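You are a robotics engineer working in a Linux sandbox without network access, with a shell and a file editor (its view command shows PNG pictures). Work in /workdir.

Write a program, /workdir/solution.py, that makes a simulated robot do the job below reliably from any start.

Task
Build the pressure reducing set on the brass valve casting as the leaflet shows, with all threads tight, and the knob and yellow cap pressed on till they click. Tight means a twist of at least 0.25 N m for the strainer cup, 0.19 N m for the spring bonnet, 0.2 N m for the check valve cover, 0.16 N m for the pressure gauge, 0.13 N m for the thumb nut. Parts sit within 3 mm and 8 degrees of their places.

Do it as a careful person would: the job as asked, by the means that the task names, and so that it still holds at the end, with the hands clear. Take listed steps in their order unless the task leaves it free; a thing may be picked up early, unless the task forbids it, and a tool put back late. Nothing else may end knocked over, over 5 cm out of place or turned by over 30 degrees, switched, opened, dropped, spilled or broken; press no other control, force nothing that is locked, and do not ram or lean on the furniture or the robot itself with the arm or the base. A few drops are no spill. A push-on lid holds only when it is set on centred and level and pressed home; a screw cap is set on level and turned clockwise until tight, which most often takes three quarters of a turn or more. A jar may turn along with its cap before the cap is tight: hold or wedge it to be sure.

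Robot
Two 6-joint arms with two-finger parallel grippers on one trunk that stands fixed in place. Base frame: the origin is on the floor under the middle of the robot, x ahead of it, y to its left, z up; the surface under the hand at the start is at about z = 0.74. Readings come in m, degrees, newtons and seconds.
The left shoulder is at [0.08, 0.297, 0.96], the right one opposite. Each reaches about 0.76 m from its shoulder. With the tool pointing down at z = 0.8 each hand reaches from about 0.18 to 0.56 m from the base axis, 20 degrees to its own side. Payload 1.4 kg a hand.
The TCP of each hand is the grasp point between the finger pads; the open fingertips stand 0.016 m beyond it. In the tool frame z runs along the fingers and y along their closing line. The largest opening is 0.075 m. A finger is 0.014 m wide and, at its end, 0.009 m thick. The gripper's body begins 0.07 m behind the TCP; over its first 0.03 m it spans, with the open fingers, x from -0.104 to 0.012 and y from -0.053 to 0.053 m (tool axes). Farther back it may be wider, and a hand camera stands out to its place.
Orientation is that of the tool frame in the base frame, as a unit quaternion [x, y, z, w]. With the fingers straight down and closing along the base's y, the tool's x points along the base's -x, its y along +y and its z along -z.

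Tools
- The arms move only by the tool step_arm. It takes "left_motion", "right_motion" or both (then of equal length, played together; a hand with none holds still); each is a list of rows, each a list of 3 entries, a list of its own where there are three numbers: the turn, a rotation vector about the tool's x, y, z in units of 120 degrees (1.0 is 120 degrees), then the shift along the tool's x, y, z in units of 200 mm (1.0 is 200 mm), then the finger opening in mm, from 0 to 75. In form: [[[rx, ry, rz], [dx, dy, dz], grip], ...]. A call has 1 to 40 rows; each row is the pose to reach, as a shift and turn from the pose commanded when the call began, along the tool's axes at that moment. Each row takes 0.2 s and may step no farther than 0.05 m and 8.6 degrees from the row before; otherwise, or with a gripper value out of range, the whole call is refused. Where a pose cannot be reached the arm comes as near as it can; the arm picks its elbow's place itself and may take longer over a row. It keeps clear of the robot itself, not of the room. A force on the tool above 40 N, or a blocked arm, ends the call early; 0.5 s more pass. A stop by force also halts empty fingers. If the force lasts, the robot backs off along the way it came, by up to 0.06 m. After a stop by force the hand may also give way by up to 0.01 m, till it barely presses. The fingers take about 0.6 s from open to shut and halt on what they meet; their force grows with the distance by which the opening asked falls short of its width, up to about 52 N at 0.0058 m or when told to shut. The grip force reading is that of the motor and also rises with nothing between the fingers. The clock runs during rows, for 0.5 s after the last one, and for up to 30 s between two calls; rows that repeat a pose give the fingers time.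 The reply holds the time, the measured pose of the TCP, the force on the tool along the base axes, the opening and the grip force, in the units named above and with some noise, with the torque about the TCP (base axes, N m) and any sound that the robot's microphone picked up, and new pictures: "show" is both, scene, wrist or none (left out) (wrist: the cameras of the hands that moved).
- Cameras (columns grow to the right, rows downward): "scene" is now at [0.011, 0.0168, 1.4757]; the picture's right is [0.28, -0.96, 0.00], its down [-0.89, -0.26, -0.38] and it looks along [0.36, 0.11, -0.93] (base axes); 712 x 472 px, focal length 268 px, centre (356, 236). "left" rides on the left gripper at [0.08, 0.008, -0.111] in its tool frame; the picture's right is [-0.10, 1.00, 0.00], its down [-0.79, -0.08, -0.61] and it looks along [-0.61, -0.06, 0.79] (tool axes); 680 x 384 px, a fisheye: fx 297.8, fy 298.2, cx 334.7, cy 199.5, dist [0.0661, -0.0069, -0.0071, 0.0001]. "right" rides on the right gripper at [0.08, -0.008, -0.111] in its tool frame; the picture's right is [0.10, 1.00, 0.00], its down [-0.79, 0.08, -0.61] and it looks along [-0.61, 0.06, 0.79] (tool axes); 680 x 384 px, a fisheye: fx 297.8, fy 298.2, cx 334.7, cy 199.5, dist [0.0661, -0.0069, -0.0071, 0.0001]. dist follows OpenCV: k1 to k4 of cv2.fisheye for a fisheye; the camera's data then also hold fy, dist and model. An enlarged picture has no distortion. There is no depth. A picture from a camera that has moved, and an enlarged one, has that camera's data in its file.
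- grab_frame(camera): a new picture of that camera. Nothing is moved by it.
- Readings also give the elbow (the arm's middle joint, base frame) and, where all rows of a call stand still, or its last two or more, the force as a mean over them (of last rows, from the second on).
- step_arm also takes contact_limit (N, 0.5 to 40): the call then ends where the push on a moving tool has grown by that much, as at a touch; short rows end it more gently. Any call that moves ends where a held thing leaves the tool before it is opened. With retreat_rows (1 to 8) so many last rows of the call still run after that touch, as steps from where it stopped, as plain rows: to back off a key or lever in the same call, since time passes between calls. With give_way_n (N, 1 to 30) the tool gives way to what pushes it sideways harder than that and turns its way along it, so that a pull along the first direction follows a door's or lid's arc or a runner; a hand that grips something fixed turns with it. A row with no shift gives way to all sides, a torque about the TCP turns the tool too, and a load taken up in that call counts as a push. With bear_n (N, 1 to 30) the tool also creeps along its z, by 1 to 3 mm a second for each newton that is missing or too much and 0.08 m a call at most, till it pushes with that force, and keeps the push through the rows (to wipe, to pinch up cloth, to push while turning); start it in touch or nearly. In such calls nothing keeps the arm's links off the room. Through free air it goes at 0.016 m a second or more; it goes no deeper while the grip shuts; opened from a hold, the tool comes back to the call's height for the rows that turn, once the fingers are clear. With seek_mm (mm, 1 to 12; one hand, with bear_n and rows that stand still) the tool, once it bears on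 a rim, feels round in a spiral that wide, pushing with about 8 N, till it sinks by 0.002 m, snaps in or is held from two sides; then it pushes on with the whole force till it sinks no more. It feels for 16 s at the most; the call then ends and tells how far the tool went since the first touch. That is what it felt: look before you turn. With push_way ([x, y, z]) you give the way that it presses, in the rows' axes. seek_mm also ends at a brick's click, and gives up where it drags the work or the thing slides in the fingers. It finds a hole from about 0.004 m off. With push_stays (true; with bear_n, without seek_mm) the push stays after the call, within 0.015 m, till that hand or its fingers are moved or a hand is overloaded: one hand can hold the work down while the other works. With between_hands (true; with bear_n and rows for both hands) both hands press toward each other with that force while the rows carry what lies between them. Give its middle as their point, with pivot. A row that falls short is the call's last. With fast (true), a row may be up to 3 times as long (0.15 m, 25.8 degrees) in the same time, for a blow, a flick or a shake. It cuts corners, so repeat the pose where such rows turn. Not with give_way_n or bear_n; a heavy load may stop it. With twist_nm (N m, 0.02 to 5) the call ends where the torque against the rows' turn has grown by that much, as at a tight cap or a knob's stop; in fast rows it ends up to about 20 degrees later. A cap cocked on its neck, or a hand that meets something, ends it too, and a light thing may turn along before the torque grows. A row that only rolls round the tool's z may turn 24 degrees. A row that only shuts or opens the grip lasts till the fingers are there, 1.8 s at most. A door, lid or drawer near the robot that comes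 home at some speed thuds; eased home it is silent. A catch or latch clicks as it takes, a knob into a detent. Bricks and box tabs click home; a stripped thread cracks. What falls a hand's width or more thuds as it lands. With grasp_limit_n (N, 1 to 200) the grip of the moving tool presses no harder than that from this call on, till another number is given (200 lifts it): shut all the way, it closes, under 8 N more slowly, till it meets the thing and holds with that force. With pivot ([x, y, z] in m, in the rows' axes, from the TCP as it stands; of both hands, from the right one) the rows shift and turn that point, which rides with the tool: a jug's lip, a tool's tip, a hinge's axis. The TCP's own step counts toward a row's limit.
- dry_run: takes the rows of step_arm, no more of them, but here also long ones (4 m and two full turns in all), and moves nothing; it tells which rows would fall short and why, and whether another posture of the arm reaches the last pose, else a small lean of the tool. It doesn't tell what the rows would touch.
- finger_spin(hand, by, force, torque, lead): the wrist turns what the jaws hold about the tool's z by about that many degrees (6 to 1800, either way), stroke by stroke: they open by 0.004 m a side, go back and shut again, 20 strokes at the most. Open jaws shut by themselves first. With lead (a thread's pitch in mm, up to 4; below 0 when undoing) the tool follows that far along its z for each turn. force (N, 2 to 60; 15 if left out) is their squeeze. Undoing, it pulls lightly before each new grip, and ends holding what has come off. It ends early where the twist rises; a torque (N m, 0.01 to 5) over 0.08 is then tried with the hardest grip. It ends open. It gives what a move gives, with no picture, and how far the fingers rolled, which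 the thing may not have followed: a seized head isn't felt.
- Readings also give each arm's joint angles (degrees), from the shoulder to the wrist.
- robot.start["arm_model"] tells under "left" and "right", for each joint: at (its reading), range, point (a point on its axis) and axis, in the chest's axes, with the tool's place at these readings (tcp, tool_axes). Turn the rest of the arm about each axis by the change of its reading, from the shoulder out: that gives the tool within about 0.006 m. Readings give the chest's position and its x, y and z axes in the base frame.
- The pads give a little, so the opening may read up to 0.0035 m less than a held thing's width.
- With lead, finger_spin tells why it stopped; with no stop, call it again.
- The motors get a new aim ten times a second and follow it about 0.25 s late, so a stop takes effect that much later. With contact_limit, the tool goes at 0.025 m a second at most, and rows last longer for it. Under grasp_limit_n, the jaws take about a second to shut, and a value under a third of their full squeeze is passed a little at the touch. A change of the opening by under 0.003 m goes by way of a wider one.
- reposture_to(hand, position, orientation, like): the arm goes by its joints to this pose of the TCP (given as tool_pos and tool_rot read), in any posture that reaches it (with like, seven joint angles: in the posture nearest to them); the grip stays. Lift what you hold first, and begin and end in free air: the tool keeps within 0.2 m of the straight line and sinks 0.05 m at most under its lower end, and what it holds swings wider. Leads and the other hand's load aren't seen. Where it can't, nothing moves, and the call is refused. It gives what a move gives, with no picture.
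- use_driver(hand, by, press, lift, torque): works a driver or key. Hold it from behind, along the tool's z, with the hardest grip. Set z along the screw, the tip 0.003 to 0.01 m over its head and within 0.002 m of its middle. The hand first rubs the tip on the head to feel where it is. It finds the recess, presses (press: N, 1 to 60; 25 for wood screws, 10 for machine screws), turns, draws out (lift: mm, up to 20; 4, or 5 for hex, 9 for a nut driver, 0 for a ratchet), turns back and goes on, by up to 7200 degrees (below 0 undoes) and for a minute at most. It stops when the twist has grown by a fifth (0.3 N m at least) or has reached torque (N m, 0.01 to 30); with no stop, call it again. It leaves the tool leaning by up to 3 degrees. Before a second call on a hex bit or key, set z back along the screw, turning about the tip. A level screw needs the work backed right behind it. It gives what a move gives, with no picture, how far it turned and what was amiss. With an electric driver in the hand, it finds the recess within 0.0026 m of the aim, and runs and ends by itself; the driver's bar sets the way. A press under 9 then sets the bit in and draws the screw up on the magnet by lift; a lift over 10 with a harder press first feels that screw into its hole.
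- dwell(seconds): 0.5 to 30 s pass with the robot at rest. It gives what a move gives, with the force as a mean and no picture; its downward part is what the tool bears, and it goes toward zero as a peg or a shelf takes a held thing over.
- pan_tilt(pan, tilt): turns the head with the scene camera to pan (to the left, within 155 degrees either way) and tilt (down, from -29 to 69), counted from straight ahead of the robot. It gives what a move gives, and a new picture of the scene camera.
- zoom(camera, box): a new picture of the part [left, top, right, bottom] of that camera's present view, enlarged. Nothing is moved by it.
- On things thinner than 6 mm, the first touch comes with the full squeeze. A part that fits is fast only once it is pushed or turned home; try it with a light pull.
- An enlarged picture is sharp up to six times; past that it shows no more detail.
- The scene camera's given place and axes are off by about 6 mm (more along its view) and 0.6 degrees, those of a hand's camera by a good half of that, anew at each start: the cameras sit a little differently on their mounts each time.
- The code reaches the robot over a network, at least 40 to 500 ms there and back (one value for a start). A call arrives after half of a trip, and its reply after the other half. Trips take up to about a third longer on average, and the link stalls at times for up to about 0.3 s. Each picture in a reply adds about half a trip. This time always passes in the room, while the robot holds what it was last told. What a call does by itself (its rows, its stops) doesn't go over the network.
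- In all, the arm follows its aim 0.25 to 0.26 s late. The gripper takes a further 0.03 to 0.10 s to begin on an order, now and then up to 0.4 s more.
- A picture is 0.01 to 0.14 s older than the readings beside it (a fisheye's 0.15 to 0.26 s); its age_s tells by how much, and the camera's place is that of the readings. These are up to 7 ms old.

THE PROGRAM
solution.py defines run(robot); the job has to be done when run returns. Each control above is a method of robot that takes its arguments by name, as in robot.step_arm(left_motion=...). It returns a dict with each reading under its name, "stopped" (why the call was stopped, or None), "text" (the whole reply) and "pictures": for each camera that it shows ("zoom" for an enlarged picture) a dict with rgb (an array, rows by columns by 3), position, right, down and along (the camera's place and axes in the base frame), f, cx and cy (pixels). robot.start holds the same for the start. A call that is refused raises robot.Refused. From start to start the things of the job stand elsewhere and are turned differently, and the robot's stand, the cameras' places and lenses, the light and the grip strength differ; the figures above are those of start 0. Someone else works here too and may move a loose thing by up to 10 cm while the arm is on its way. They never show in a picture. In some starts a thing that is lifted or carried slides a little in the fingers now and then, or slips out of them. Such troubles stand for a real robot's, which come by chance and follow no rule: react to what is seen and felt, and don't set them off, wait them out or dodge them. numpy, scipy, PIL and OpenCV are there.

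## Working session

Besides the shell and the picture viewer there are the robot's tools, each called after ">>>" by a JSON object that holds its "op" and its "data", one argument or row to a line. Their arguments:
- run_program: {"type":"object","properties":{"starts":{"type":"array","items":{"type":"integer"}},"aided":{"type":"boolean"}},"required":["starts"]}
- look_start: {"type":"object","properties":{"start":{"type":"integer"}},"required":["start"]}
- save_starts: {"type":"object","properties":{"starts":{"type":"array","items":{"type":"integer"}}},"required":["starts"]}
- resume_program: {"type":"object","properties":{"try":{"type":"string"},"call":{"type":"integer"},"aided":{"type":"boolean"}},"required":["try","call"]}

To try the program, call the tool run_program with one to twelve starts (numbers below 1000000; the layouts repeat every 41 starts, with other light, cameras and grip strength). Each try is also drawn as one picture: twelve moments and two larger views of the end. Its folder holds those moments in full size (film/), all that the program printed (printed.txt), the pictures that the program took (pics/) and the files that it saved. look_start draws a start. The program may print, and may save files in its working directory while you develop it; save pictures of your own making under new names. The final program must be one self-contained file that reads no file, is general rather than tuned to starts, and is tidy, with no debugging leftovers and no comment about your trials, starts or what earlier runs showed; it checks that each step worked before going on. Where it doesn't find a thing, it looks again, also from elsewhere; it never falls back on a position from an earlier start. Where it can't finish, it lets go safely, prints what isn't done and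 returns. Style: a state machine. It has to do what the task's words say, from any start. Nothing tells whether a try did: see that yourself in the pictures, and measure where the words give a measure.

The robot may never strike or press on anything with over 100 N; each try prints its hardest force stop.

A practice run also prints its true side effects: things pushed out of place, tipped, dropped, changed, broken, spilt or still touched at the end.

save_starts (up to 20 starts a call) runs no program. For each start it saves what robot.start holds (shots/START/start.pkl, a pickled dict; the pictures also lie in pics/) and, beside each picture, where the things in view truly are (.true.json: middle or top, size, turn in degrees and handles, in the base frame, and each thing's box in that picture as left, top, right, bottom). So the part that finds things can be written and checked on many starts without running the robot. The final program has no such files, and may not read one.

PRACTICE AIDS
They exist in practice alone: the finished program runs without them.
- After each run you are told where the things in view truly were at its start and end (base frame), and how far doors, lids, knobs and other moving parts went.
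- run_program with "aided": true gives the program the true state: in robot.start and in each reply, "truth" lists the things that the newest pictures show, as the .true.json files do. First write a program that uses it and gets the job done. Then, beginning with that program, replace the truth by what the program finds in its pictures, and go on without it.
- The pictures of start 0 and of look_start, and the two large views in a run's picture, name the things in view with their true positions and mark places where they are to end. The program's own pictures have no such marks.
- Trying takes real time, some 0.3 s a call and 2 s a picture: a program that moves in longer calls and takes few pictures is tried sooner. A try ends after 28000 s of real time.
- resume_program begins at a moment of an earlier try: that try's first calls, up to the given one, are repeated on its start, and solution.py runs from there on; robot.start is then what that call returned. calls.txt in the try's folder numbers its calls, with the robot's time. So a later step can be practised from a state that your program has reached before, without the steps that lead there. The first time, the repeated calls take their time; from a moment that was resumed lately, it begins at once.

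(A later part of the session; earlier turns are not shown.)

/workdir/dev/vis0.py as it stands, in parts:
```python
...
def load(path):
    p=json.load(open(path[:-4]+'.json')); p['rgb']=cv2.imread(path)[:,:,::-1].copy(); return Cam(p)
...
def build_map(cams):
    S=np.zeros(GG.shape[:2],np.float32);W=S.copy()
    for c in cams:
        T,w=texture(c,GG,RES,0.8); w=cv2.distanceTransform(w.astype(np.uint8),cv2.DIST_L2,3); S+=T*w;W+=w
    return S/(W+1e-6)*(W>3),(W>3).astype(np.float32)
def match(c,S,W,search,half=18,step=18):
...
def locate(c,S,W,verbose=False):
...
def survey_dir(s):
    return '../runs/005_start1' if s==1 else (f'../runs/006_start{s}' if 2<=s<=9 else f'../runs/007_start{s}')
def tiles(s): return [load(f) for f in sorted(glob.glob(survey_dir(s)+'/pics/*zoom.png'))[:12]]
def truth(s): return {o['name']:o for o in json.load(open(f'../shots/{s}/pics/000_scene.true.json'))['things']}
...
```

View /workdir/tmp/lay0.png

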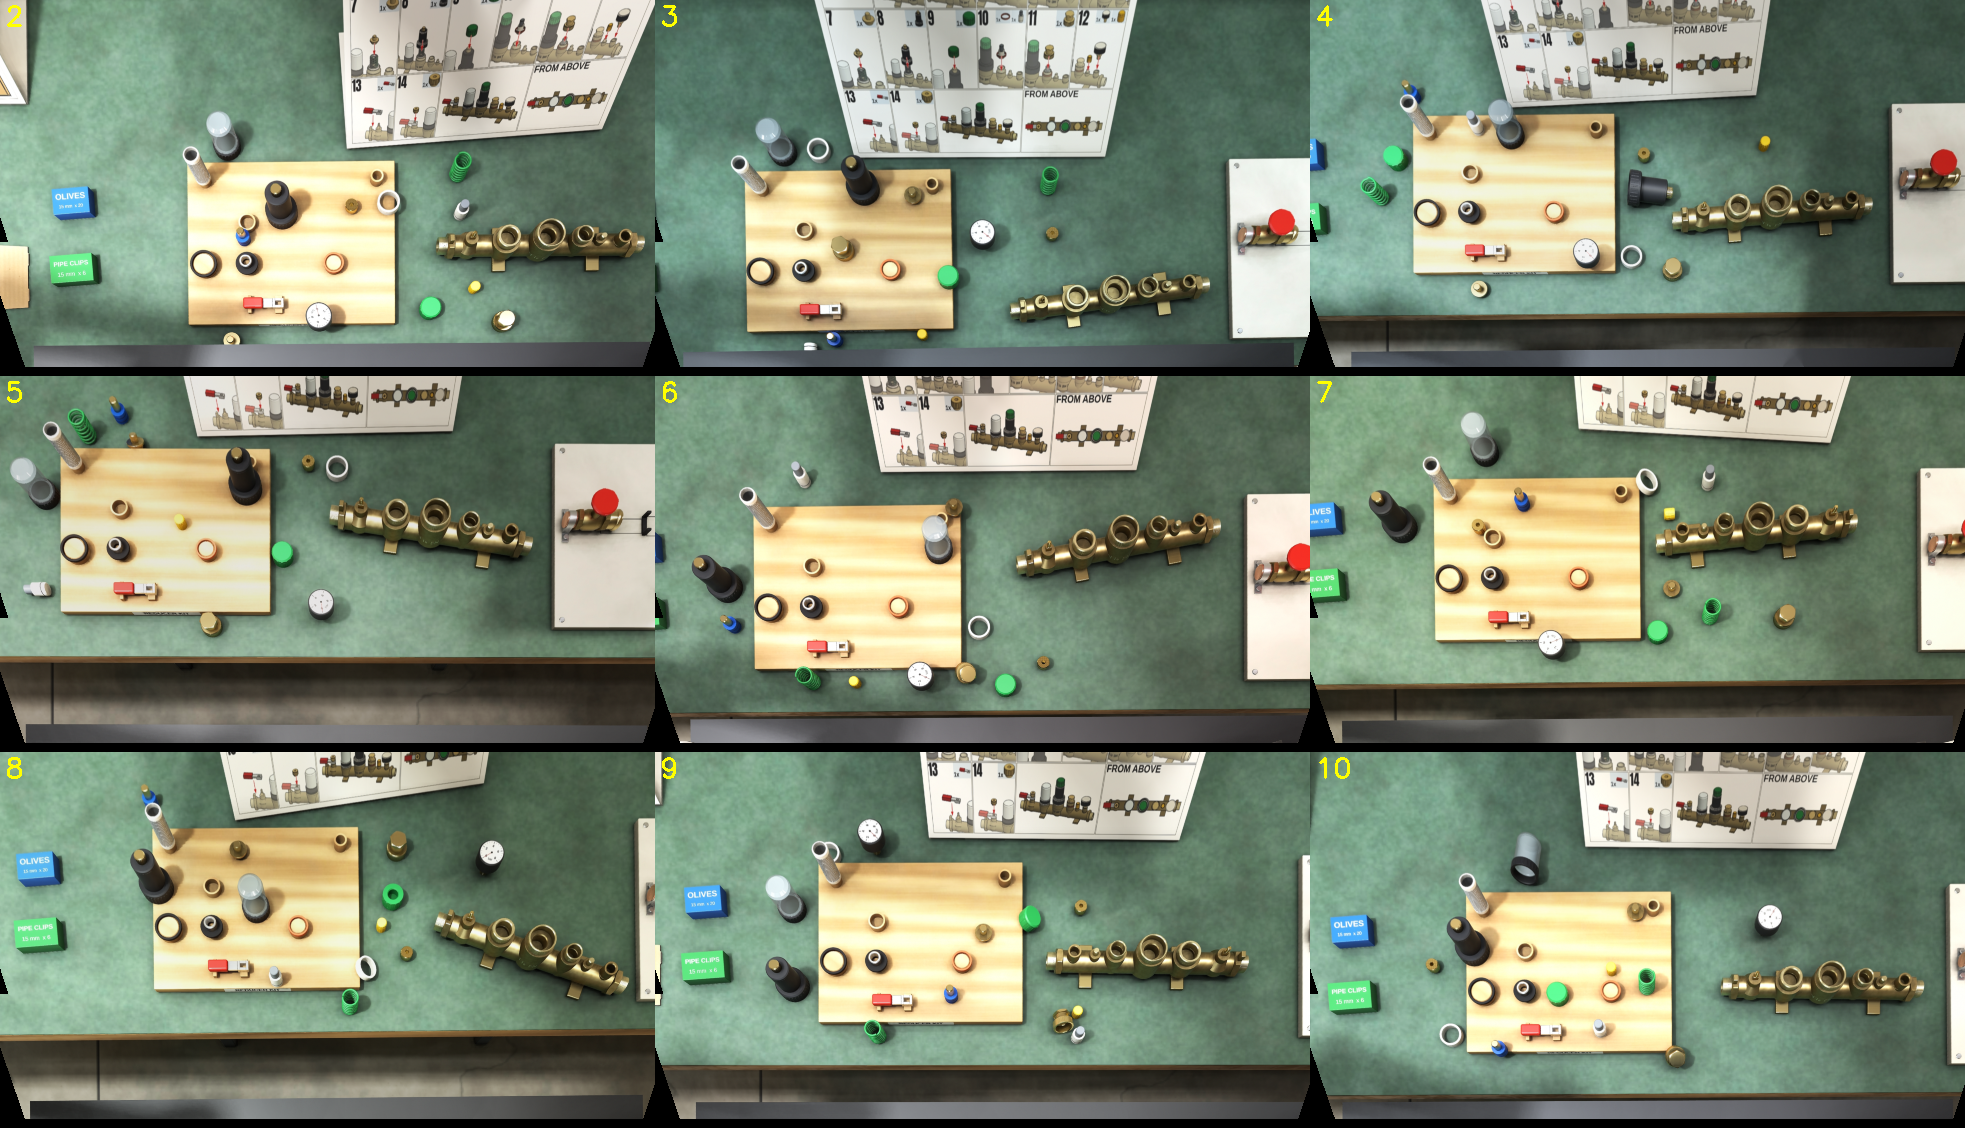

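View /workdir/tmp/lay1.png

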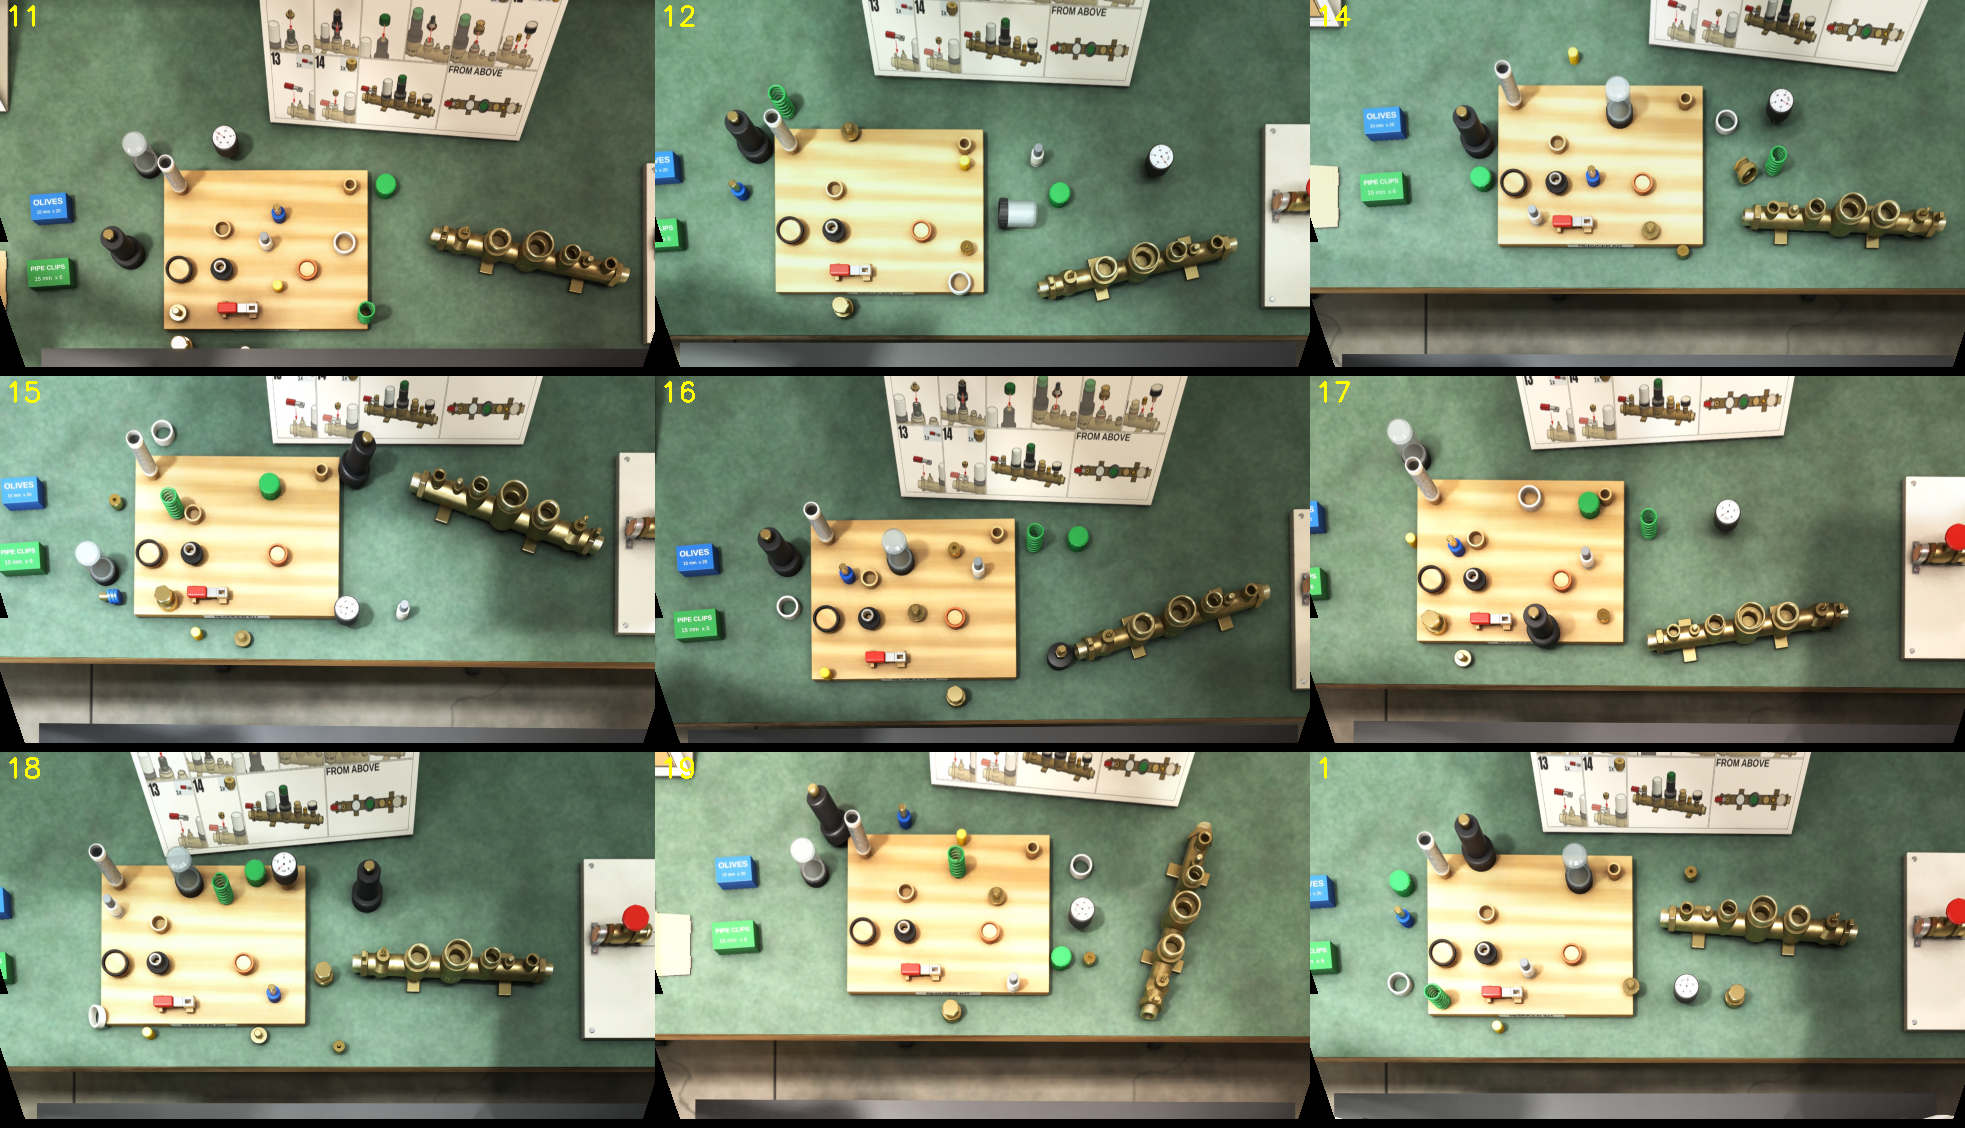

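```bash
cd /workdir/dev; cat > t3.py <<'EOF'
from vis0 import *
import sys
def corr(c,S,W):
    c2,q=locate(c,S,W)
    if c2 is None: return None
    A,B,Q=match(c2,S,W,3)
    k=np.linalg.norm(A-B,axis=1)<0.0015
    return (A[k]-c2.p)@c2.R,B[k],c2
for s in map(int,sys.argv[1:]):
    run=survey_dir(s); am,log=pickle.load(open(run+'/log.pkl','rb')); T=tiles(s); S,W=build_map(T)
    files=sorted(glob.glob(run+'/pics/*right.png')+glob.glob(run+'/pics/*left.png'))[2:]
    frames=[(i,l) for i,l in enumerate(log) if 'left' in l[2]['pictures'] or 'right' in l[2]['pictures']]
    out=[]
    for (i,(name,k,r)),f in zip(frames,files):
        h=list(r['pictures'])[0]; c=load(f); rr=r if name=='step_arm' else log[i-1][2]
        prev=[l[2][h+'_joint angles'] for l in log[:i+1] if h+'_joint angles' in l[2]]
        d=corr(c,S,W)
        if d is None: print(s,f,'fail'); continue
        out.append(dict(h=h,q=np.array(rr[h+'_joint angles']),hist=np.array(prev),p=c.p,R=c.R,d=d[0],B=d[1],p2=d[2].p,R2=d[2].R,tp=np.array(rr[h+'_tool_pos'])))
    pickle.dump((am,T[0].p,T[0].R,out),open(f'cal{s}.pkl','wb'))
EOF
export OMP_NUM_THREADS=1; (python3 t3.py 0 1 2 3 4 5 6 7 8 9 & python3 t3.py 10 11 12 13 14 15 16 17 18 19; wait)
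cat > t4.py <<'EOF'
from vis0 import *
import sys
def joints(m,q):
    P=[];A=[];R=np.eye(3);t=np.zeros(3)
    for i in (0,1,3,4,5,6):
        p=R@np.array(m['point'][i])+t; a=R@np.array(m['axis'][i]); a/=np.linalg.norm(a); P.append(p+[0,0,.96]);A.append(a)
        Ri=Rot.from_rotvec(a*np.radians(q[i]-m['at'][i])).as_matrix(); R=Ri@R; t=Ri@(t-p)+p
    return np.array(P),np.array(A)
def fit(s,flex=1,back=0,base=0,verbose=False):
    am,sp,sR,V=pickle.load(open(f'cal{s}.pkl','rb'))
    for v in V:
        v['P'],v['A']=joints(am[v['h']],v['q']); v['sd']=(v['B']-sp)@sR
        g=np.array([0,0,-9.8]); P=v['P']; com=[((P[1]+P[2])/2,1.2),((P[2]+P[3])/2,1.0),(P[4],0.4),(P[5]*.6+v['tp']*.4,0.8)]
        v['tau']=np.array([sum(np.cross(c-P[j],m*g)@v['A'][j] for c,m in com[k:]) for j,k in ((0,0),(1,0),(2,1),(3,2),(4,3),(5,3))])
        H=v['hist'][:,[0,1,3,4,5,6]]; b=np.zeros(6)
        for d in np.diff(H,axis=0): b=np.clip(b+d/0.25,-1,1)
        v['b']=b
    sig=np.r_[[.005]*3,[.008]*3,np.tile(np.r_[[.03]*6,[.003]*3,[.005]*3,[1e-6]+[.004*flex+1e-7]*5,[.004*back+1e-7]*6,[.005*base+1e-7]*3,[.01*base+1e-7]*3],2)]
    def model(x,v):
        o=6+30*(v['h']=='left'); y=x[o:o+30]; dq=y[:6]+y[12:18]*v['tau']+y[18:24]*v['b']
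        R=v['R']@Rot.from_rotvec(y[9:12]).as_matrix(); p=v['p']+v['R']@y[6:9]
        Rs=Rot.from_rotvec(v['A']*dq[:,None]).as_matrix()
        for j in range(5,-1,-1): R=Rs[j]@R; p=Rs[j]@(p-v['P'][j])+v['P'][j]
        Rb=Rot.from_rotvec(y[27:30]).as_matrix()
        return Rb@(p-v['P'][0])+v['P'][0]+y[24:27],Rb@R
    def hit(p,e): return (p+e*((0.74-p[2])/e[:,2:]))[:,:2]
    def res(x,prior=True):
        R0=sR@Rot.from_rotvec(x[3:6]).as_matrix();p0=sp+x[:3]; out=[]
        for v in V:
            p,R=model(x,v); out.append(((hit(p,v['d']@R.T)-hit(p0,v['sd']@R0.T))/0.002)[::3].ravel())
        return np.concatenate(out+[x/sig]) if prior else out
    r=least_squares(res,np.zeros(len(sig)),x_scale=sig,method='lm'); x=r.x
    e=np.array([np.sqrt(np.mean(o**2))*2 for o in res(x,False)])
    return x,e
if __name__=='__main__':
  for s in (1,2,3,4,5,6):
    for cfg in ((0,0,0),(1,0,0),(1,1,0),(1,1,1)):
        x,e=fit(s,*cfg); print(s,cfg,'rms',e.mean().round(2),e.max().round(2),end=' | ')
    x,e=fit(s,1,1,0);print()
    print('  scene',x[:3]*1000,np.degrees(x[3:6]))
    for o in (6,36): y=x[o:o+30]; print('  dq',np.degrees(y[:6]),'he',y[6:9]*1000,np.degrees(y[9:12]),'flex',np.degrees(y[13:18]),'back',np.degrees(y[18:24]))
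EOF
python3 t4.py
```

```text
13 ../runs/007_start13/pics/034_left.png fail
18 ../runs/007_start18/pics/025_right.png fail
19 ../runs/007_start19/pics/021_right.png fail
7 ../runs/006_start7/pics/035_left.png fail
1 (0, 0, 0) rms 0.93 1.42 | 1 (1, 0, 0) rms 0.81 1.18 | 1 (1, 1, 0) rms 0.53 0.96 | 1 (1, 1, 1) rms 0.45 0.75 | 
  scene [-13.26  -4.11  12.86] [-0.51  0.86 -0.67]
  dq [ 0.76 -1.44  1.51  1.04  1.25  2.  ] he [ 2.97 -2.87  1.44] [-0.2  -0.25 -0.2 ] flex [ 0.09 -0.27  0.08 -0.04 -0.  ] back [-0.17 -0.12 -0.08 -0.07 -0.02 -0.04]
  dq [-0.43 -1.54  1.41  0.45 -0.15  2.19] he [-2.37  2.6  -0.64] [-0.44  0.17  0.13] flex [ 0.12  0.06 -0.    0.03  0.  ] back [-0.12 -0.1  -0.03 -0.07 -0.11 -0.05]
2 (0, 0, 0) rms 1.0 3.26 | 2 (1, 0, 0) rms 0.77 1.66 | 2 (1, 1, 0) rms 0.56 1.13 | 2 (1, 1, 1) rms 0.34 0.55 | 
  scene [-2.16 -6.75 -3.07] [-0.79 -0.35  0.46]
  dq [ 0.18 -1.65  1.96 -1.39  1.16 -1.  ] he [0.31 2.15 0.38] [-0.07  0.05 -0.01] flex [ 0.09  0.1  -0.01 -0.02  0.02] back [ 0.   -0.13 -0.17 -0.23  0.   -0.02]
  dq [-0.58 -3.35  1.74 -1.41 -1.51  1.47] he [2.1  2.21 4.85] [-0.13  0.14  0.01] flex [0.3  0.14 0.08 0.15 0.09] back [-0.01 -0.14 -0.14 -0.18 -0.07  0.01]
3 (0, 0, 0) rms 1.0 2.01 | 3 (1, 0, 0) rms 0.72 1.03 | 3 (1, 1, 0) rms 0.47 0.59 | 3 (1, 1, 1) rms 0.34 0.47 | 
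  scene [-5.3   0.41  1.12] [0.   0.68 0.3 ]
  dq [ 0.3  -0.82  2.77 -2.34 -0.07  1.31] he [ 3.04  2.65 -1.1 ] [-0.45 -0.05 -0.07] flex [ 0.02 -0.2   0.06  0.38 -0.02] back [ 0.01 -0.05 -0.08 -0.23 -0.02 -0.03]
  dq [-1.01 -2.13  0.73  0.35 -0.96  0.14] he [ 0.15 -3.46  4.1 ] [-0.    0.15  0.12] flex [0.2  0.13 0.06 0.03 0.05] back [-0.02 -0.04 -0.1  -0.23 -0.05 -0.01]
4 (0, 0, 0) rms 0.96 2.09 | 4 (1, 0, 0) rms 0.8 1.49 | 4 (1, 1, 0) rms 0.51 1.21 | 4 (1, 1, 1) rms 0.31 0.46 | 
  scene [-6.31  0.57 13.53] [-0.05 -0.22  0.84]
  dq [-0.41 -3.51  2.7  -1.1  -0.46  3.12] he [0.72 1.27 3.  ] [0.15 0.15 0.21] flex [ 0.32 -0.   -0.14  0.26  0.1 ] back [-0.01 -0.25 -0.07 -0.28 -0.07 -0.07]
  dq [ 1.46 -0.49  0.45  0.14  3.51 -4.61] he [-2.24 -1.71 -8.44] [-0.07 -0.03  0.19] flex [ 0.1  -0.03  0.08  0.02 -0.  ] back [ 0.03 -0.02  0.13 -0.08 -0.02 -0.  ]
5 (0, 0, 0) rms 0.77 1.52 | 5 (1, 0, 0) rms 0.69 0.97 | 5 (1, 1, 0) rms 0.47 0.6 | 5 (1, 1, 1) rms 0.32 0.42 | 
  scene [ 1.62  2.47 -6.12] [-0.48  0.6   0.48]
  dq [-0.95 -0.79  0.69  1.02 -0.88 -0.91] he [ 2.04  2.14 -4.85] [-0.13  0.19  0.07] flex [0.04 0.11 0.04 0.08 0.02] back [-0.02 -0.08  0.   -0.12 -0.08 -0.08]
  dq [ 0.95 -1.6   1.34 -0.92  1.86  2.44] he [-2.24  2.88 -4.8 ] [0.01 0.11 0.06] flex [ 0.12 -0.    0.04 -0.12  0.04] back [ 0.02 -0.07 -0.07 -0.21 -0.08 -0.07]
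6 (0, 0, 0) rms 0.87 1.4 | 6 (1, 0, 0) rms 0.78 1.38 | 6 (1, 1, 0) rms 0.52 0.98 | 6 (1, 1, 1) rms 0.34 0.45 | 
  scene [-14.24   2.     0.86] [-0.65 -0.64  0.04]
  dq [-0.24  1.02 -0.37  1.55 -2.77 -2.8 ] he [-1.5   0.55 -2.09] [-0.25  0.09 -0.01] flex [-0.1   0.05  0.1   0.14  0.06] back [-0.   -0.02  0.   -0.16 -0.06 -0.07]
  dq [ 0.29 -2.72 -0.29  2.72  3.49 -2.88] he [-2.1  -1.84 -2.06] [ 0.12 -0.3  -0.07] flex [ 0.26  0.28  0.19 -0.39  0.09] back [ 0.01 -0.14 -0.08 -0.14 -0.17 -0.12]
```

```bash
cd /workdir/dev; cat > t5.py <<'EOF'
from vis0 import *
import sys
IDX=[0,1,3,4,5,6]
class Kin:
    def __init__(s,m):
        s.P=np.array(m['point'])[IDX]+[0,0,.96]; s.A=np.array(m['axis'])[IDX]; s.A/=np.linalg.norm(s.A,axis=1)[:,None]; s.at=np.radians(m['at'])[IDX]
        s.t=np.array(m['tcp'])+[0,0,.96]; s.R=Rot.from_matrix(np.array(m['tool_axes']).T).as_matrix()
    def fk(s,q):
        R=np.eye(3);t=np.zeros(3);P=[];A=[]
        Rs=Rot.from_rotvec(s.A*(q-s.at)[:,None]).as_matrix()
        for i in range(6):
            P.append(R@s.P[i]+t);A.append(R@s.A[i]); t=t+R@(s.P[i]-Rs[i]@s.P[i]); R=R@Rs[i]
        p=R@s.t+t;A=np.array(A)
        return p,R@s.R,np.vstack([np.cross(A,p-np.array(P)).T,A.T])
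    def ik(s,p,R,q):
        for _ in range(6):
            p0,R0,J=s.fk(q); q=q+np.linalg.solve(J,np.r_[p-p0,Rot.from_matrix(R@R0.T).as_rotvec()])
        return q
if __name__=='__main__':
  am,log=pickle.load(open(sys.argv[1]+'/log.pkl','rb')); h='right'; K=Kin(am[h])
  for n,(name,k,r) in enumerate(log):
    if name=='reposture_to' and k['hand']==h: p=np.array(k['position']);R=Rot.from_quat(k['orientation']).as_matrix()
    elif name=='step_arm' and h+'_motion' in k:
        row=k[h+'_motion'][-1]; p=p+R@np.array(row[1])*0.2; R=R@Rot.from_rotvec(np.radians(row[0])*120).as_matrix()
    else: continue
    qr=np.radians(r[h+'_joint angles'])[IDX]; pm=np.array(r[h+'_tool_pos']);Rm=Rot.from_quat(r[h+'_tool_rot']).as_matrix()
    qm=K.ik(pm,Rm,qr); qc=K.ik(p,R,qr)
    if n>55 and n<100 or n<21 or (n<55 and n%3==0): print(n,np.degrees(qm).round(1),'lag',np.degrees(qc-qm).round(2),'fk err',((K.fk(qr)[0]-pm)*1000).round(1))
EOF
python3 t5.py ../runs/005_start1 | cut -c1-130; python3 -c "
import pickle
for s in (0,1,2):
  m=pickle.load(open(f'../shots/{s}/start.pkl','rb'))['arm_model']
  import numpy as np; from t5 import *
  for h in m:
    K=Kin(m[h]); p,R,J=K.fk(np.radians([0,0,90,90,90,0])); print(h,p*1000,R.round(3).ravel())
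"
```

```text
0 [-74.1   9.3  90.2  80.1  90.6 -74.2] lag [-0.31 -0.53  0.42  0.54 -0.6  -0.19] fk err [ 0.6  0.1 -0.3]
15 [  8.2  15.9 103.5  59.5  89.8   8.1] lag [0.32 0.82 0.2  0.05 0.19 0.43] fk err [ 0.1 -0.4  0.2]
16 [  8.4  17.1 103.6  59.7  89.7   8.6] lag [ 0.43  0.5   0.36 -0.1   0.46  0.32] fk err [ 0.2 -0.2  0.1]
17 [  8.6  17.  103.8  59.6  89.8   8.7] lag [ 0.39  0.26  0.25 -0.17  0.64  0.16] fk err [ 0.2 -0.1  0.1]
18 [  8.6  17.  103.8  59.6  89.9   8.6] lag [ 0.34  0.    0.14 -0.26  0.71  0.11] fk err [ 0.2 -0.   0.1]
19 [  8.7  17.  103.8  59.6  90.3   8.7] lag [ 0.2  -0.26  0.08 -0.34  0.42 -0.04] fk err [-0.1  0.1 -0.1]
20 [  8.7  17.  103.8  59.6  90.3   8.6] lag [ 0.14 -0.05 -0.16 -0.3   0.42  0.01] fk err [-0.1 -0.  -0.2]
21 [  8.6  17.  103.8  59.6  90.3   8.5] lag [ 0.18  0.16 -0.47 -0.2   0.42  0.06] fk err [ 0.5 -0.1  0.3]
24 [  8.6  17.  103.2  59.6  90.4   8.5] lag [ 0.09  0.74 -0.71  0.02  0.34 -0.03] fk err [0.4 0.1 0.1]
27 [  8.6  17.2 103.1  59.5  90.4   8.5] lag [ 0.12  0.38 -0.35  0.02  0.34 -0.01] fk err [ 0.2  0.  -0. ]
30 [  8.7  17.2 103.1  59.5  90.4   8.5] lag [ 0.11 -0.27  0.52 -0.19  0.34  0.11] fk err [-0.   0.1 -0. ]
33 [  9.   17.3 103.2  59.6  90.3   8.5] lag [ 0.23 -0.47  0.62 -0.32  0.37  0.45] fk err [-0.1 -0.2  0.2]
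36 [  9.4  17.3 103.2  59.6  90.3   8.9] lag [ 0.32 -0.34  0.46 -0.29  0.37  0.54] fk err [-0.   0.2  0.2]
39 [  9.6  17.2 103.3  59.5  90.3   9.2] lag [-0.09 -0.33  0.35 -0.19  0.37  0.13] fk err [0.3 0.1 0.2]
42 [  9.3  17.2 103.4  59.5  90.3   8.9] lag [-0.23 -0.44  0.39 -0.24  0.39 -0.12] fk err [ 0.3 -0.2  0.2]
45 [  9.   17.1 103.5  59.5  90.3   8.7] lag [-0.18 -0.5   0.04  0.17  0.39 -0.07] fk err [ 0.3 -0.1  0.1]
48 [  9.   17.1 103.5  60.   90.2   8.6] lag [-0.16 -0.65 -0.44  0.35  0.46  0.06] fk err [ 0.2 -0.1 -0.1]
51 [  9.   17.1 103.4  60.   90.2   8.6] lag [-0.17 -0.63 -0.21  0.1   0.46  0.05] fk err [-0.  -0.2 -0.2]
54 [  9.1  17.2 103.4  60.   90.4   8.6] lag [-0.21 -0.48  0.31 -0.47  0.33  0.01] fk err [ 0.2 -0.1 -0.2]
57 [  8.8  16.7 104.1  59.2  90.2   8.6] lag [-0.36 -0.46  0.18 -0.27  0.19 -0.14] fk err [-0.2 -0.1 -0.4]
58 [  8.5  16.8 104.   59.3  90.3   8.6] lag [-0.33 -0.52 -0.11 -0.08 -0.13 -0.23] fk err [-0.3  0.1 -0.3]
60 [ 13.7  15.8 104.5  59.4  90.2 -30.7] lag [ 0.1  -0.93  0.92 -0.34 -0.24 -0.39] fk err [-0.2 -0.1 -0.2]
61 [ 13.9  15.2 105.7  59.2  89.9 -31. ] lag [ 0.36 -0.75  0.71 -0.45 -0.14 -0.2 ] fk err [ 0.1 -0.  -0.1]
63 [ 18.2  10.  112.1  58.2  89.9 -71.6] lag [ 0.09 -0.85  0.82 -0.77 -0.   -0.64] fk err [-0.2  0.2 -0.2]
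64 [ 18.    9.9 112.4  57.6  89.9 -72.7] lag [ 0.06 -0.77  0.67 -0.6   0.04 -0.02] fk err [0.2 0.3 0.3]
66 [  8.9  15.6 104.8  58.6  89.9   8.1] lag [-0.41  0.35 -0.44  0.33  0.02  0.32] fk err [ 0.2 -0.   0.2]
67 [  8.3  16.3 104.2  59.4  89.9   8.5] lag [-0.16  0.77 -0.9   0.5   0.11  0.33] fk err [ 0.3 -0.4  0. ]
69 [  3.4  14.6 107.   59.1  89.9  48.2] lag [-0.16 -0.47  0.21  0.01  0.19  0.56] fk err [-0.  -0.3 -0.2]
70 [  3.5  13.5 108.1  58.7  90.   48.6] lag [-0.24 -0.53  0.14 -0.11  0.19  0.31] fk err [0.4 0.3 0.2]
72 [  1.3   7.2 115.3  57.7  90.   91.1] lag [-0.28 -0.86  0.66 -0.48  0.17  0.42] fk err [-0.6  0.1  0. ]
73 [  1.1   6.9 115.9  57.4  90.   91.3] lag [-0.19 -0.91  0.65 -0.57  0.18  0.35] fk err [-0.1 -0.   0.3]
75 [  8.1  15.4 104.9  58.8  90.1   9.2] lag [ 0.28  0.52 -0.58  0.16  0.15 -0.32] fk err [ 0.1  0.1 -0.1]
76 [  8.5  16.5 103.9  59.4  90.1   8.6] lag [ 0.35  0.73 -0.75  0.34  0.01 -0.37] fk err [0.2 0.1 0.1]
78 [ 11.9  -2.6 126.   57.2  90.2  11.2] lag [ 0.31 -0.77  0.52  0.04 -0.26  0.28] fk err [0.3 0.1 0.2]
79 [ 12.2  -4.  127.   57.3  90.1  11.9] lag [ 0.22 -0.84  0.63 -0.24 -0.32  0.42] fk err [ 0.  -0.   0.1]
81 [ 6.7 42.1 63.6 73.5 90.   6.9] lag [-0.42  1.14 -0.86  0.11 -0.34 -0.45] fk err [0.2 0.1 0.4]
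82 [ 6.1 44.3 61.5 74.2 89.8  6.2] lag [-0.17  1.21 -1.11  0.32 -0.11 -0.32] fk err [ 0.1  0.2 -0.2]
84 [  8.1  18.6 102.4  60.1  89.8   8.1] lag [ 0.14 -0.83  0.76 -0.66  0.04 -0.  ] fk err [0.2 0.3 0.1]
85 [  8.7  16.6 104.1  59.3  89.9   8.6] lag [-0.04 -0.69  0.36 -0.38  0.16 -0.08] fk err [-0.5 -0.1  0.3]
87 [  8.6  20.8 111.3  46.6  89.8   8.6] lag [-0.13  0.51  0.44 -0.36  0.31 -0.17] fk err [0.4 0.  0.5]
88 [  8.4  21.6 111.9  46.1  89.9   8.5] lag [-0.05  0.85 -0.01  0.1   0.37 -0.19] fk err [-0.1  0.  -0. ]
90 [ 8.7 16.3 89.  76.6 90.   8.6] lag [-0.12 -1.08 -0.75  0.8   0.32 -0.15] fk err [ 0.1  0.2 -0.1]
91 [ 8.5 14.2 87.9 77.6 90.   8.6] lag [-0.11 -0.89 -0.32  0.52  0.26 -0.26] fk err [ 0.3 -0.2 -0.1]
93 [36.7 32.6 78.8 68.2 90.3 36.6] lag [ 0.19  0.41 -0.04 -0.48  0.29  0.15] fk err [-0.2 -0.3  0. ]
94 [36.9 33.8 78.9 67.2 90.1 36.8] lag [ 0.08  0.71 -0.47 -0.17  0.15  0.16] fk err [-0.2 -0.   0.1]
96 [54.8 47.8 55.2 76.5 90.1  5.6] lag [ 0.21  1.02 -1.03  0.58 -0.01 -0.53] fk err [-0.1  0.  -0.1]
97 [55.  48.1 54.8 76.9 90.   5.1] lag [ 0.21  0.85 -0.75  0.73 -0.02 -0.63] fk err [ 0.2 -0.1  0.5]
99 [  9.2  18.9 101.8  60.5  90.5   8.2] lag [-0.22 -0.95  0.36 -0.06  0.07 -0.14] fk err [-0.1  0.3 -0. ]
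left [ 281.02  300.03 1043.73] [-1. -0.  0. -0.  1. -0. -0. -0. -1.]
right [ 281.08 -300.01 1043.76] [-1. -0. -0. -0.  1.  0.  0.  0. -1.]
left [ 281.03  300.04 1043.68] [-1.  0. -0.  0.  1.  0.  0.  0. -1.]
right [ 281.07 -299.99 1043.68] [-1.  0.  0.  0.  1. -0. -0. -0. -1.]
left [ 280.98  300.06 1043.65] [-1. -0. -0. -0.  1.  0.  0.  0. -1.]
right [ 280.97 -299.99 1043.66] [-1.  0.  0.  0.  1.  0. -0.  0. -1.]
```

```bash
mkdir -p /workdir/src; cd /workdir/src; cat > a_geom.py <<'EOF'
"""Builds the pressure reducing set on the brass valve casting."""
import itertools
from functools import lru_cache

import cv2
import numpy as np

cv2.setNumThreads(1)

MM = 0.001
DEG = np.pi / 180
UP = np.array([0.0, 0.0, 1.0])
TABLE_Z = 0.74
DOWN = np.diag([-1.0, 1.0, -1.0])


class Trouble(Exception):
    """A step did not work out; the state machine decides what comes next."""


# ---------------------------------------------------------------- geometry

def norm(v):
    return np.sqrt(np.sum(np.square(v), axis=-1))


def unit(v):
    v = np.asarray(v, float)
    return v / (norm(v)[..., None] + 1e-12)


def cross(a, b):
    a, b = np.asarray(a), np.asarray(b)
    return np.stack([a[..., 1] * b[..., 2] - a[..., 2] * b[..., 1],
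                     a[..., 2] * b[..., 0] - a[..., 0] * b[..., 2],
                     a[..., 0] * b[..., 1] - a[..., 1] * b[..., 0]], -1)


def rot(vector):
    return cv2.Rodrigues(np.asarray(vector, float))[0]


def rotvec(R):
    axis = np.array([R[2, 1] - R[1, 2], R[0, 2] - R[2, 0], R[1, 0] - R[0, 1]]) / 2
    sine, cosine = norm(axis), (np.trace(R) - 1) / 2
    if cosine < -0.99:
        return cv2.Rodrigues(R)[0].ravel()
    return axis * (np.arctan2(sine, cosine) / sine if sine > 1e-9 else 1.0)


def rot_z(angle):
    return rot(UP * angle)


def rot_between(a, b):
    """The smallest rotation that takes direction a to direction b."""
    axis = cross(a, b)
    if norm(axis) < 1e-9:
        return np.eye(3) if a @ b > 0 else rot(np.pi * across(a))
    return rot(unit(axis) * np.arctan2(norm(axis), a @ b))


def across(a):
    return unit(cross(a, [1.0, 0, 0] if abs(a[0]) < 0.8 else [0, 1.0, 0]))


def angle_between(a, b):
    return np.arctan2(norm(cross(a, b)), a @ b)


def heading(angle):
    return np.array([np.cos(angle), np.sin(angle), 0.0])


def azimuth(v):
    return np.arctan2(v[1], v[0])


def wrap(angle):
    return (angle + np.pi) % (2 * np.pi) - np.pi


def at_height(point, z):
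    return np.array([point[0], point[1], z])


def from_quaternion(q):
    q = unit(q)
    return rot(unit(q[:3]) * 2 * np.arctan2(norm(q[:3]), q[3]))


def gauss_newton(residual, x, step, rounds=3):
    """Least squares by finite differences; gives the solution and its information matrix."""
    for _ in range(rounds):
        r = residual(x)
        J = np.stack([(residual(x + d) - r) / s for d, s in zip(np.diag(step), step)], 1)
        info = J.T @ J
        x = x - np.linalg.solve(info, J.T @ r)
    return x, info


# ---------------------------------------------------------------- pictures

class View:
    """A picture with the pose and lens of the camera that took it."""

    def __init__(self, picture):
        self.rgb = np.ascontiguousarray(picture["rgb"])
        self.p = np.array(picture["position"], float)
        u, _, vt = np.linalg.svd(np.array([picture[k] for k in ("right", "down", "along")], float).T)
        self.R = u @ vt
        self.f = np.array([picture["f"], picture.get("fy", picture["f"])], float)
        self.centre = np.array([picture["cx"], picture["cy"]], float)
        self.dist = np.array(picture["dist"]) if picture.get("model") == "fisheye" else None
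        self.size = np.array(self.rgb.shape[1::-1])
        self.cache = {}

    def posed(self, p, R):
        other = object.__new__(View)
        other.__dict__.update(self.__dict__, p=p, R=R)
        return other

    def _stretch(self, angle):
        k, a2 = self.dist, angle * angle
        return 1 + a2 * (k[0] + a2 * (k[1] + a2 * (k[2] + a2 * k[3])))

    def project(self, points):
        d = (points - self.p) @ self.R
        if self.dist is None:
            return self.centre + self.f * d[..., :2] / np.maximum(d[..., 2:], 1e-6)
        r = norm(d[..., :2]) + 1e-12
        angle = np.minimum(np.arctan2(r, d[..., 2]), 1.5)
        return self.centre + self.f * d[..., :2] * (angle * self._stretch(angle) / r)[..., None]

    def ray(self, pixels):
        xy = (np.asarray(pixels, float) - self.centre) / self.f
        if self.dist is None:
            return unit(np.concatenate([xy, np.ones_like(xy[..., :1])], -1)) @ self.R.T
        r = norm(xy)[..., None] + 1e-12
        angle = r
        for _ in range(8):
            angle = r / self._stretch(angle)
        return np.concatenate([xy / r * np.sin(angle), np.cos(angle)], -1) @ self.R.T

    def on_plane(self, pixels, z):
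        return hit_plane(self.p, self.ray(pixels), z)

    def shows(self, pixels, margin=0):
        return np.all((pixels >= margin) & (pixels <= self.size - 1 - margin), axis=-1)

    def scale(self, point):
        """Pixels per metre at that point."""
        d = point - self.p
        return self.f[0] / (norm(d) if self.dist is not None else max(d @ self.R[:, 2], 1e-3))


def hit_plane(origin, rays, z):
    return origin + rays * ((z - origin[2]) / np.minimum(rays[..., 2:], -1e-6))


def sample(image, pixels):
    """Bilinear samples at an array of pixels; zero outside the picture."""
    flat = np.asarray(pixels, np.float32).reshape(-1, 2)
    count = len(flat)
    flat = np.concatenate([flat, np.zeros((-count % 256 + 256, 2), np.float32)]).reshape(-1, 256, 2)
    values = cv2.remap(image, flat, None, cv2.INTER_LINEAR)
    return values.reshape(-1, *image.shape[2:])[:count].reshape(pixels.shape[:-1] + image.shape[2:])


def blur(image, sigma):
    return cv2.GaussianBlur(image, (0, 0), sigma)


def shrink(mask, size):
    return cv2.erode(mask.astype(np.uint8), np.ones((size, size), np.uint8)) > 0


def grow(mask, size):
    return cv2.dilate(mask.astype(np.uint8), cv2.getStructuringElement(cv2.MORPH_ELLIPSE, (size, size))) > 0


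def tone(view, sigma):
    """The picture on a scale where edges weigh much the same in light and in shade."""
    sigma = max(0.6, round(sigma * 2) / 2)
    if ("tone", sigma) not in view.cache:
        view.cache["tone", sigma] = blur(np.sqrt(view.rgb.astype(np.float32) + 8), sigma)
    return view.cache["tone", sigma]


def find_edges(view, points, tangents, reach, usable=None):
    """Looks across each model edge for the picture's edge.

    Gives the edge pixels, their normals and their weights.
    """
    pixels = view.project(points)
    along = unit(view.project(points + 1e-4 * tangents) - pixels)
    normals = along[:, ::-1] * [1, -1]
    reach = max(reach * view.scale(points.mean(0)), 2.0)
    step = max(0.5, reach / 10)
    offsets = np.arange(-12, 13) * step
    line = pixels[:, None] + offsets[:, None] * normals[:, None]
    image = tone(view, 0.8 * step)
    strip = sum(sample(image, line + k * max(step, 1.2) * along[:, None]) for k in (-1, 0, 1)) / 3
    slope = norm(strip[:, 2:] - strip[:, :-2]) * max(0.8 * step, 1.0) / step
    peak = (slope[:, 1:-1] >= slope[:, :-2]) & (slope[:, 1:-1] > slope[:, 2:])
    merit = peak * np.sqrt(slope[:, 1:-1]) * np.exp(-(offsets[2:-2] / reach) ** 2 * 1.5)
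    best = merit.argmax(1) + 1
    before, top, after = (slope[np.arange(len(best)), best + k] for k in (-1, 0, 1))
    fraction = np.clip(0.5 * (before - after) / (before - 2 * top + after - 1e-9), -0.5, 0.5)
    found = pixels + (offsets[best + 1] + fraction * step)[:, None] * normals
    weight = np.clip((top - 0.15) / 0.6, 0, 1) * (merit.max(1) > 0) * view.shows(pixels, reach + 3)
    if usable is not None:
        weight = weight * usable(pixels)
    return found, normals, weight


def fit_edges(model, x, sigma, reaches, noise=0.4 * MM):
    """Moves the parameters x till the model's edges lie on the pictures' edges.

    model(x) gives a list of (view, place, tangents, usable), where place(x) gives a view and the
    edge points for parameters near x. sigma is how far each parameter may be from its first value.
    Gives the parameters, the share of edges that were met, and the parameters' deviations.
    """
    start, sigma = np.array(x, float), np.array(sigma, float)
    x, steps = start, np.diag(np.minimum(sigma, 0.01) * 0.01)
    for reach in reaches:
        rows, gaps, weights = [], [], []
        for place, tangents, usable in model(x):
            view, points = place(x)
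            if not len(points):
                continue
            found, normals, weight = find_edges(view, points, tangents, reach, usable)
            pixels, scale = view.project(points), view.scale(points.mean(0))
            moved = [place(x + d) for d in steps]
            rows.append(np.stack([np.sum((v.project(X) - pixels) * normals, 1) for v, X in moved], 1)
                        / np.diag(steps) / scale)
            gaps.append(np.sum((found - pixels) * normals, 1) / scale)
            seen = view.shows(pixels, 4) & (usable(pixels) > 0 if usable else True)
            weights.append(np.where(seen, weight, -1))
        if not rows:
            return x, 0.0, sigma
        J, gap, weight = np.concatenate(rows), np.concatenate(gaps), np.concatenate(weights)
        change = np.zeros(len(x))
        for width in (0.7, 0.4, 0.3, 0.3):
            w = np.maximum(weight, 0) / (1 + ((gap - J @ change) / (width * reach)) ** 2) ** 2 / noise ** 2
            info = (J.T * w) @ J + np.diag(sigma ** -2)
            change = np.linalg.solve(info, (J.T * w) @ gap + (start - x) / sigma ** 2)
        x = x + change
    met = np.maximum(weight, 0) * np.exp(-((gap - J @ change) / (0.6 * reaches[-1])) ** 2)
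    return x, met.sum() / max(np.sum(weight >= 0), 1), np.sqrt(np.diag(np.linalg.inv(info)))
EOF
cd ../dev; cat > dl.py <<'EOF'
"""dev loader: executes the src modules into one namespace"""
import glob, json, pickle, os, sys, time
os.environ.setdefault('OMP_NUM_THREADS','1'); os.environ.setdefault('OPENBLAS_NUM_THREADS','1')
for _f in sorted(glob.glob('/workdir/src/[a-y]_*.py')):
    exec(compile(open(_f).read(),_f,'exec'))
np.set_printoptions(precision=2,suppress=True,linewidth=200)
def load(path):
    p=json.load(open(path[:-4]+'.json')); p['rgb']=cv2.imread(path)[:,:,::-1].copy(); return View(p)
def survey_dir(s):
    return '/workdir/runs/005_start1' if s==1 else (f'/workdir/runs/006_start{s}' if 2<=s<=9 else f'/workdir/runs/007_start{s}')
def tiles(s): return [load(f) for f in sorted(glob.glob(survey_dir(s)+'/pics/*zoom.png'))[:12]]
def truth(s): return {o['name']:o for o in json.load(open(f'/workdir/shots/{s}/pics/000_scene.true.json'))['things']}
def save(name,im): cv2.imwrite('/workdir/tmp/'+name+'.png',np.ascontiguousarray(np.clip(im,0,255).astype(np.uint8)[...,::-1] if im.ndim==3 else np.clip(im,0,255).astype(np.uint8)))
def crop(view,centre,half,size=300,pts=None,label=None):
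    c=view.project(np.array(centre)); k=size/(2*half*view.scale(np.array(centre)))
    M=np.array([[k,0,size/2-k*c[0]],[0,k,size/2-k*c[1]]]); im=cv2.warpAffine(view.rgb,M,(size,size),flags=cv2.INTER_CUBIC)
    if pts is not None:
        for u in (view.project(pts)-c)*k+size/2: cv2.circle(im,(int(u[0]*16),int(u[1]*16)),10,(255,0,255),-1,cv2.LINE_AA,4)
    if label: cv2.putText(im,label,(2,12),0,0.4,(255,255,0),1)
    return im
def sheet(ims,cols):
    ims=list(ims)+[ims[0]*0]*(-len(ims)%cols); return np.vstack([np.hstack(ims[i:i+cols]) for i in range(0,len(ims),cols)])
def best_tile(T,X): return max(T,key=lambda v:np.min(np.minimum(v.project(np.array(X)),v.size-v.project(np.array(X)))))
EOF
python3 - <<'EOF'
from dl import *
T=tiles(13);t=truth(13); m=np.array(t['strainer mesh']['centre'])
ims=[]
for d in ((0.022,0.022),(0.022,-0.322),(-0.24,0.022),(-0.24,-0.322),(-0.2,-0.096),(-0.138,0),(-0.138,-0.21),(-0.138,-0.07)):
    X=np.array([m[0]+d[0],m[1]+d[1],0.755]); ims.append(crop(best_tile(T,X),X,0.045,400))
save('a',sheet(ims,4))
EOF
```

```text
(no output)
```

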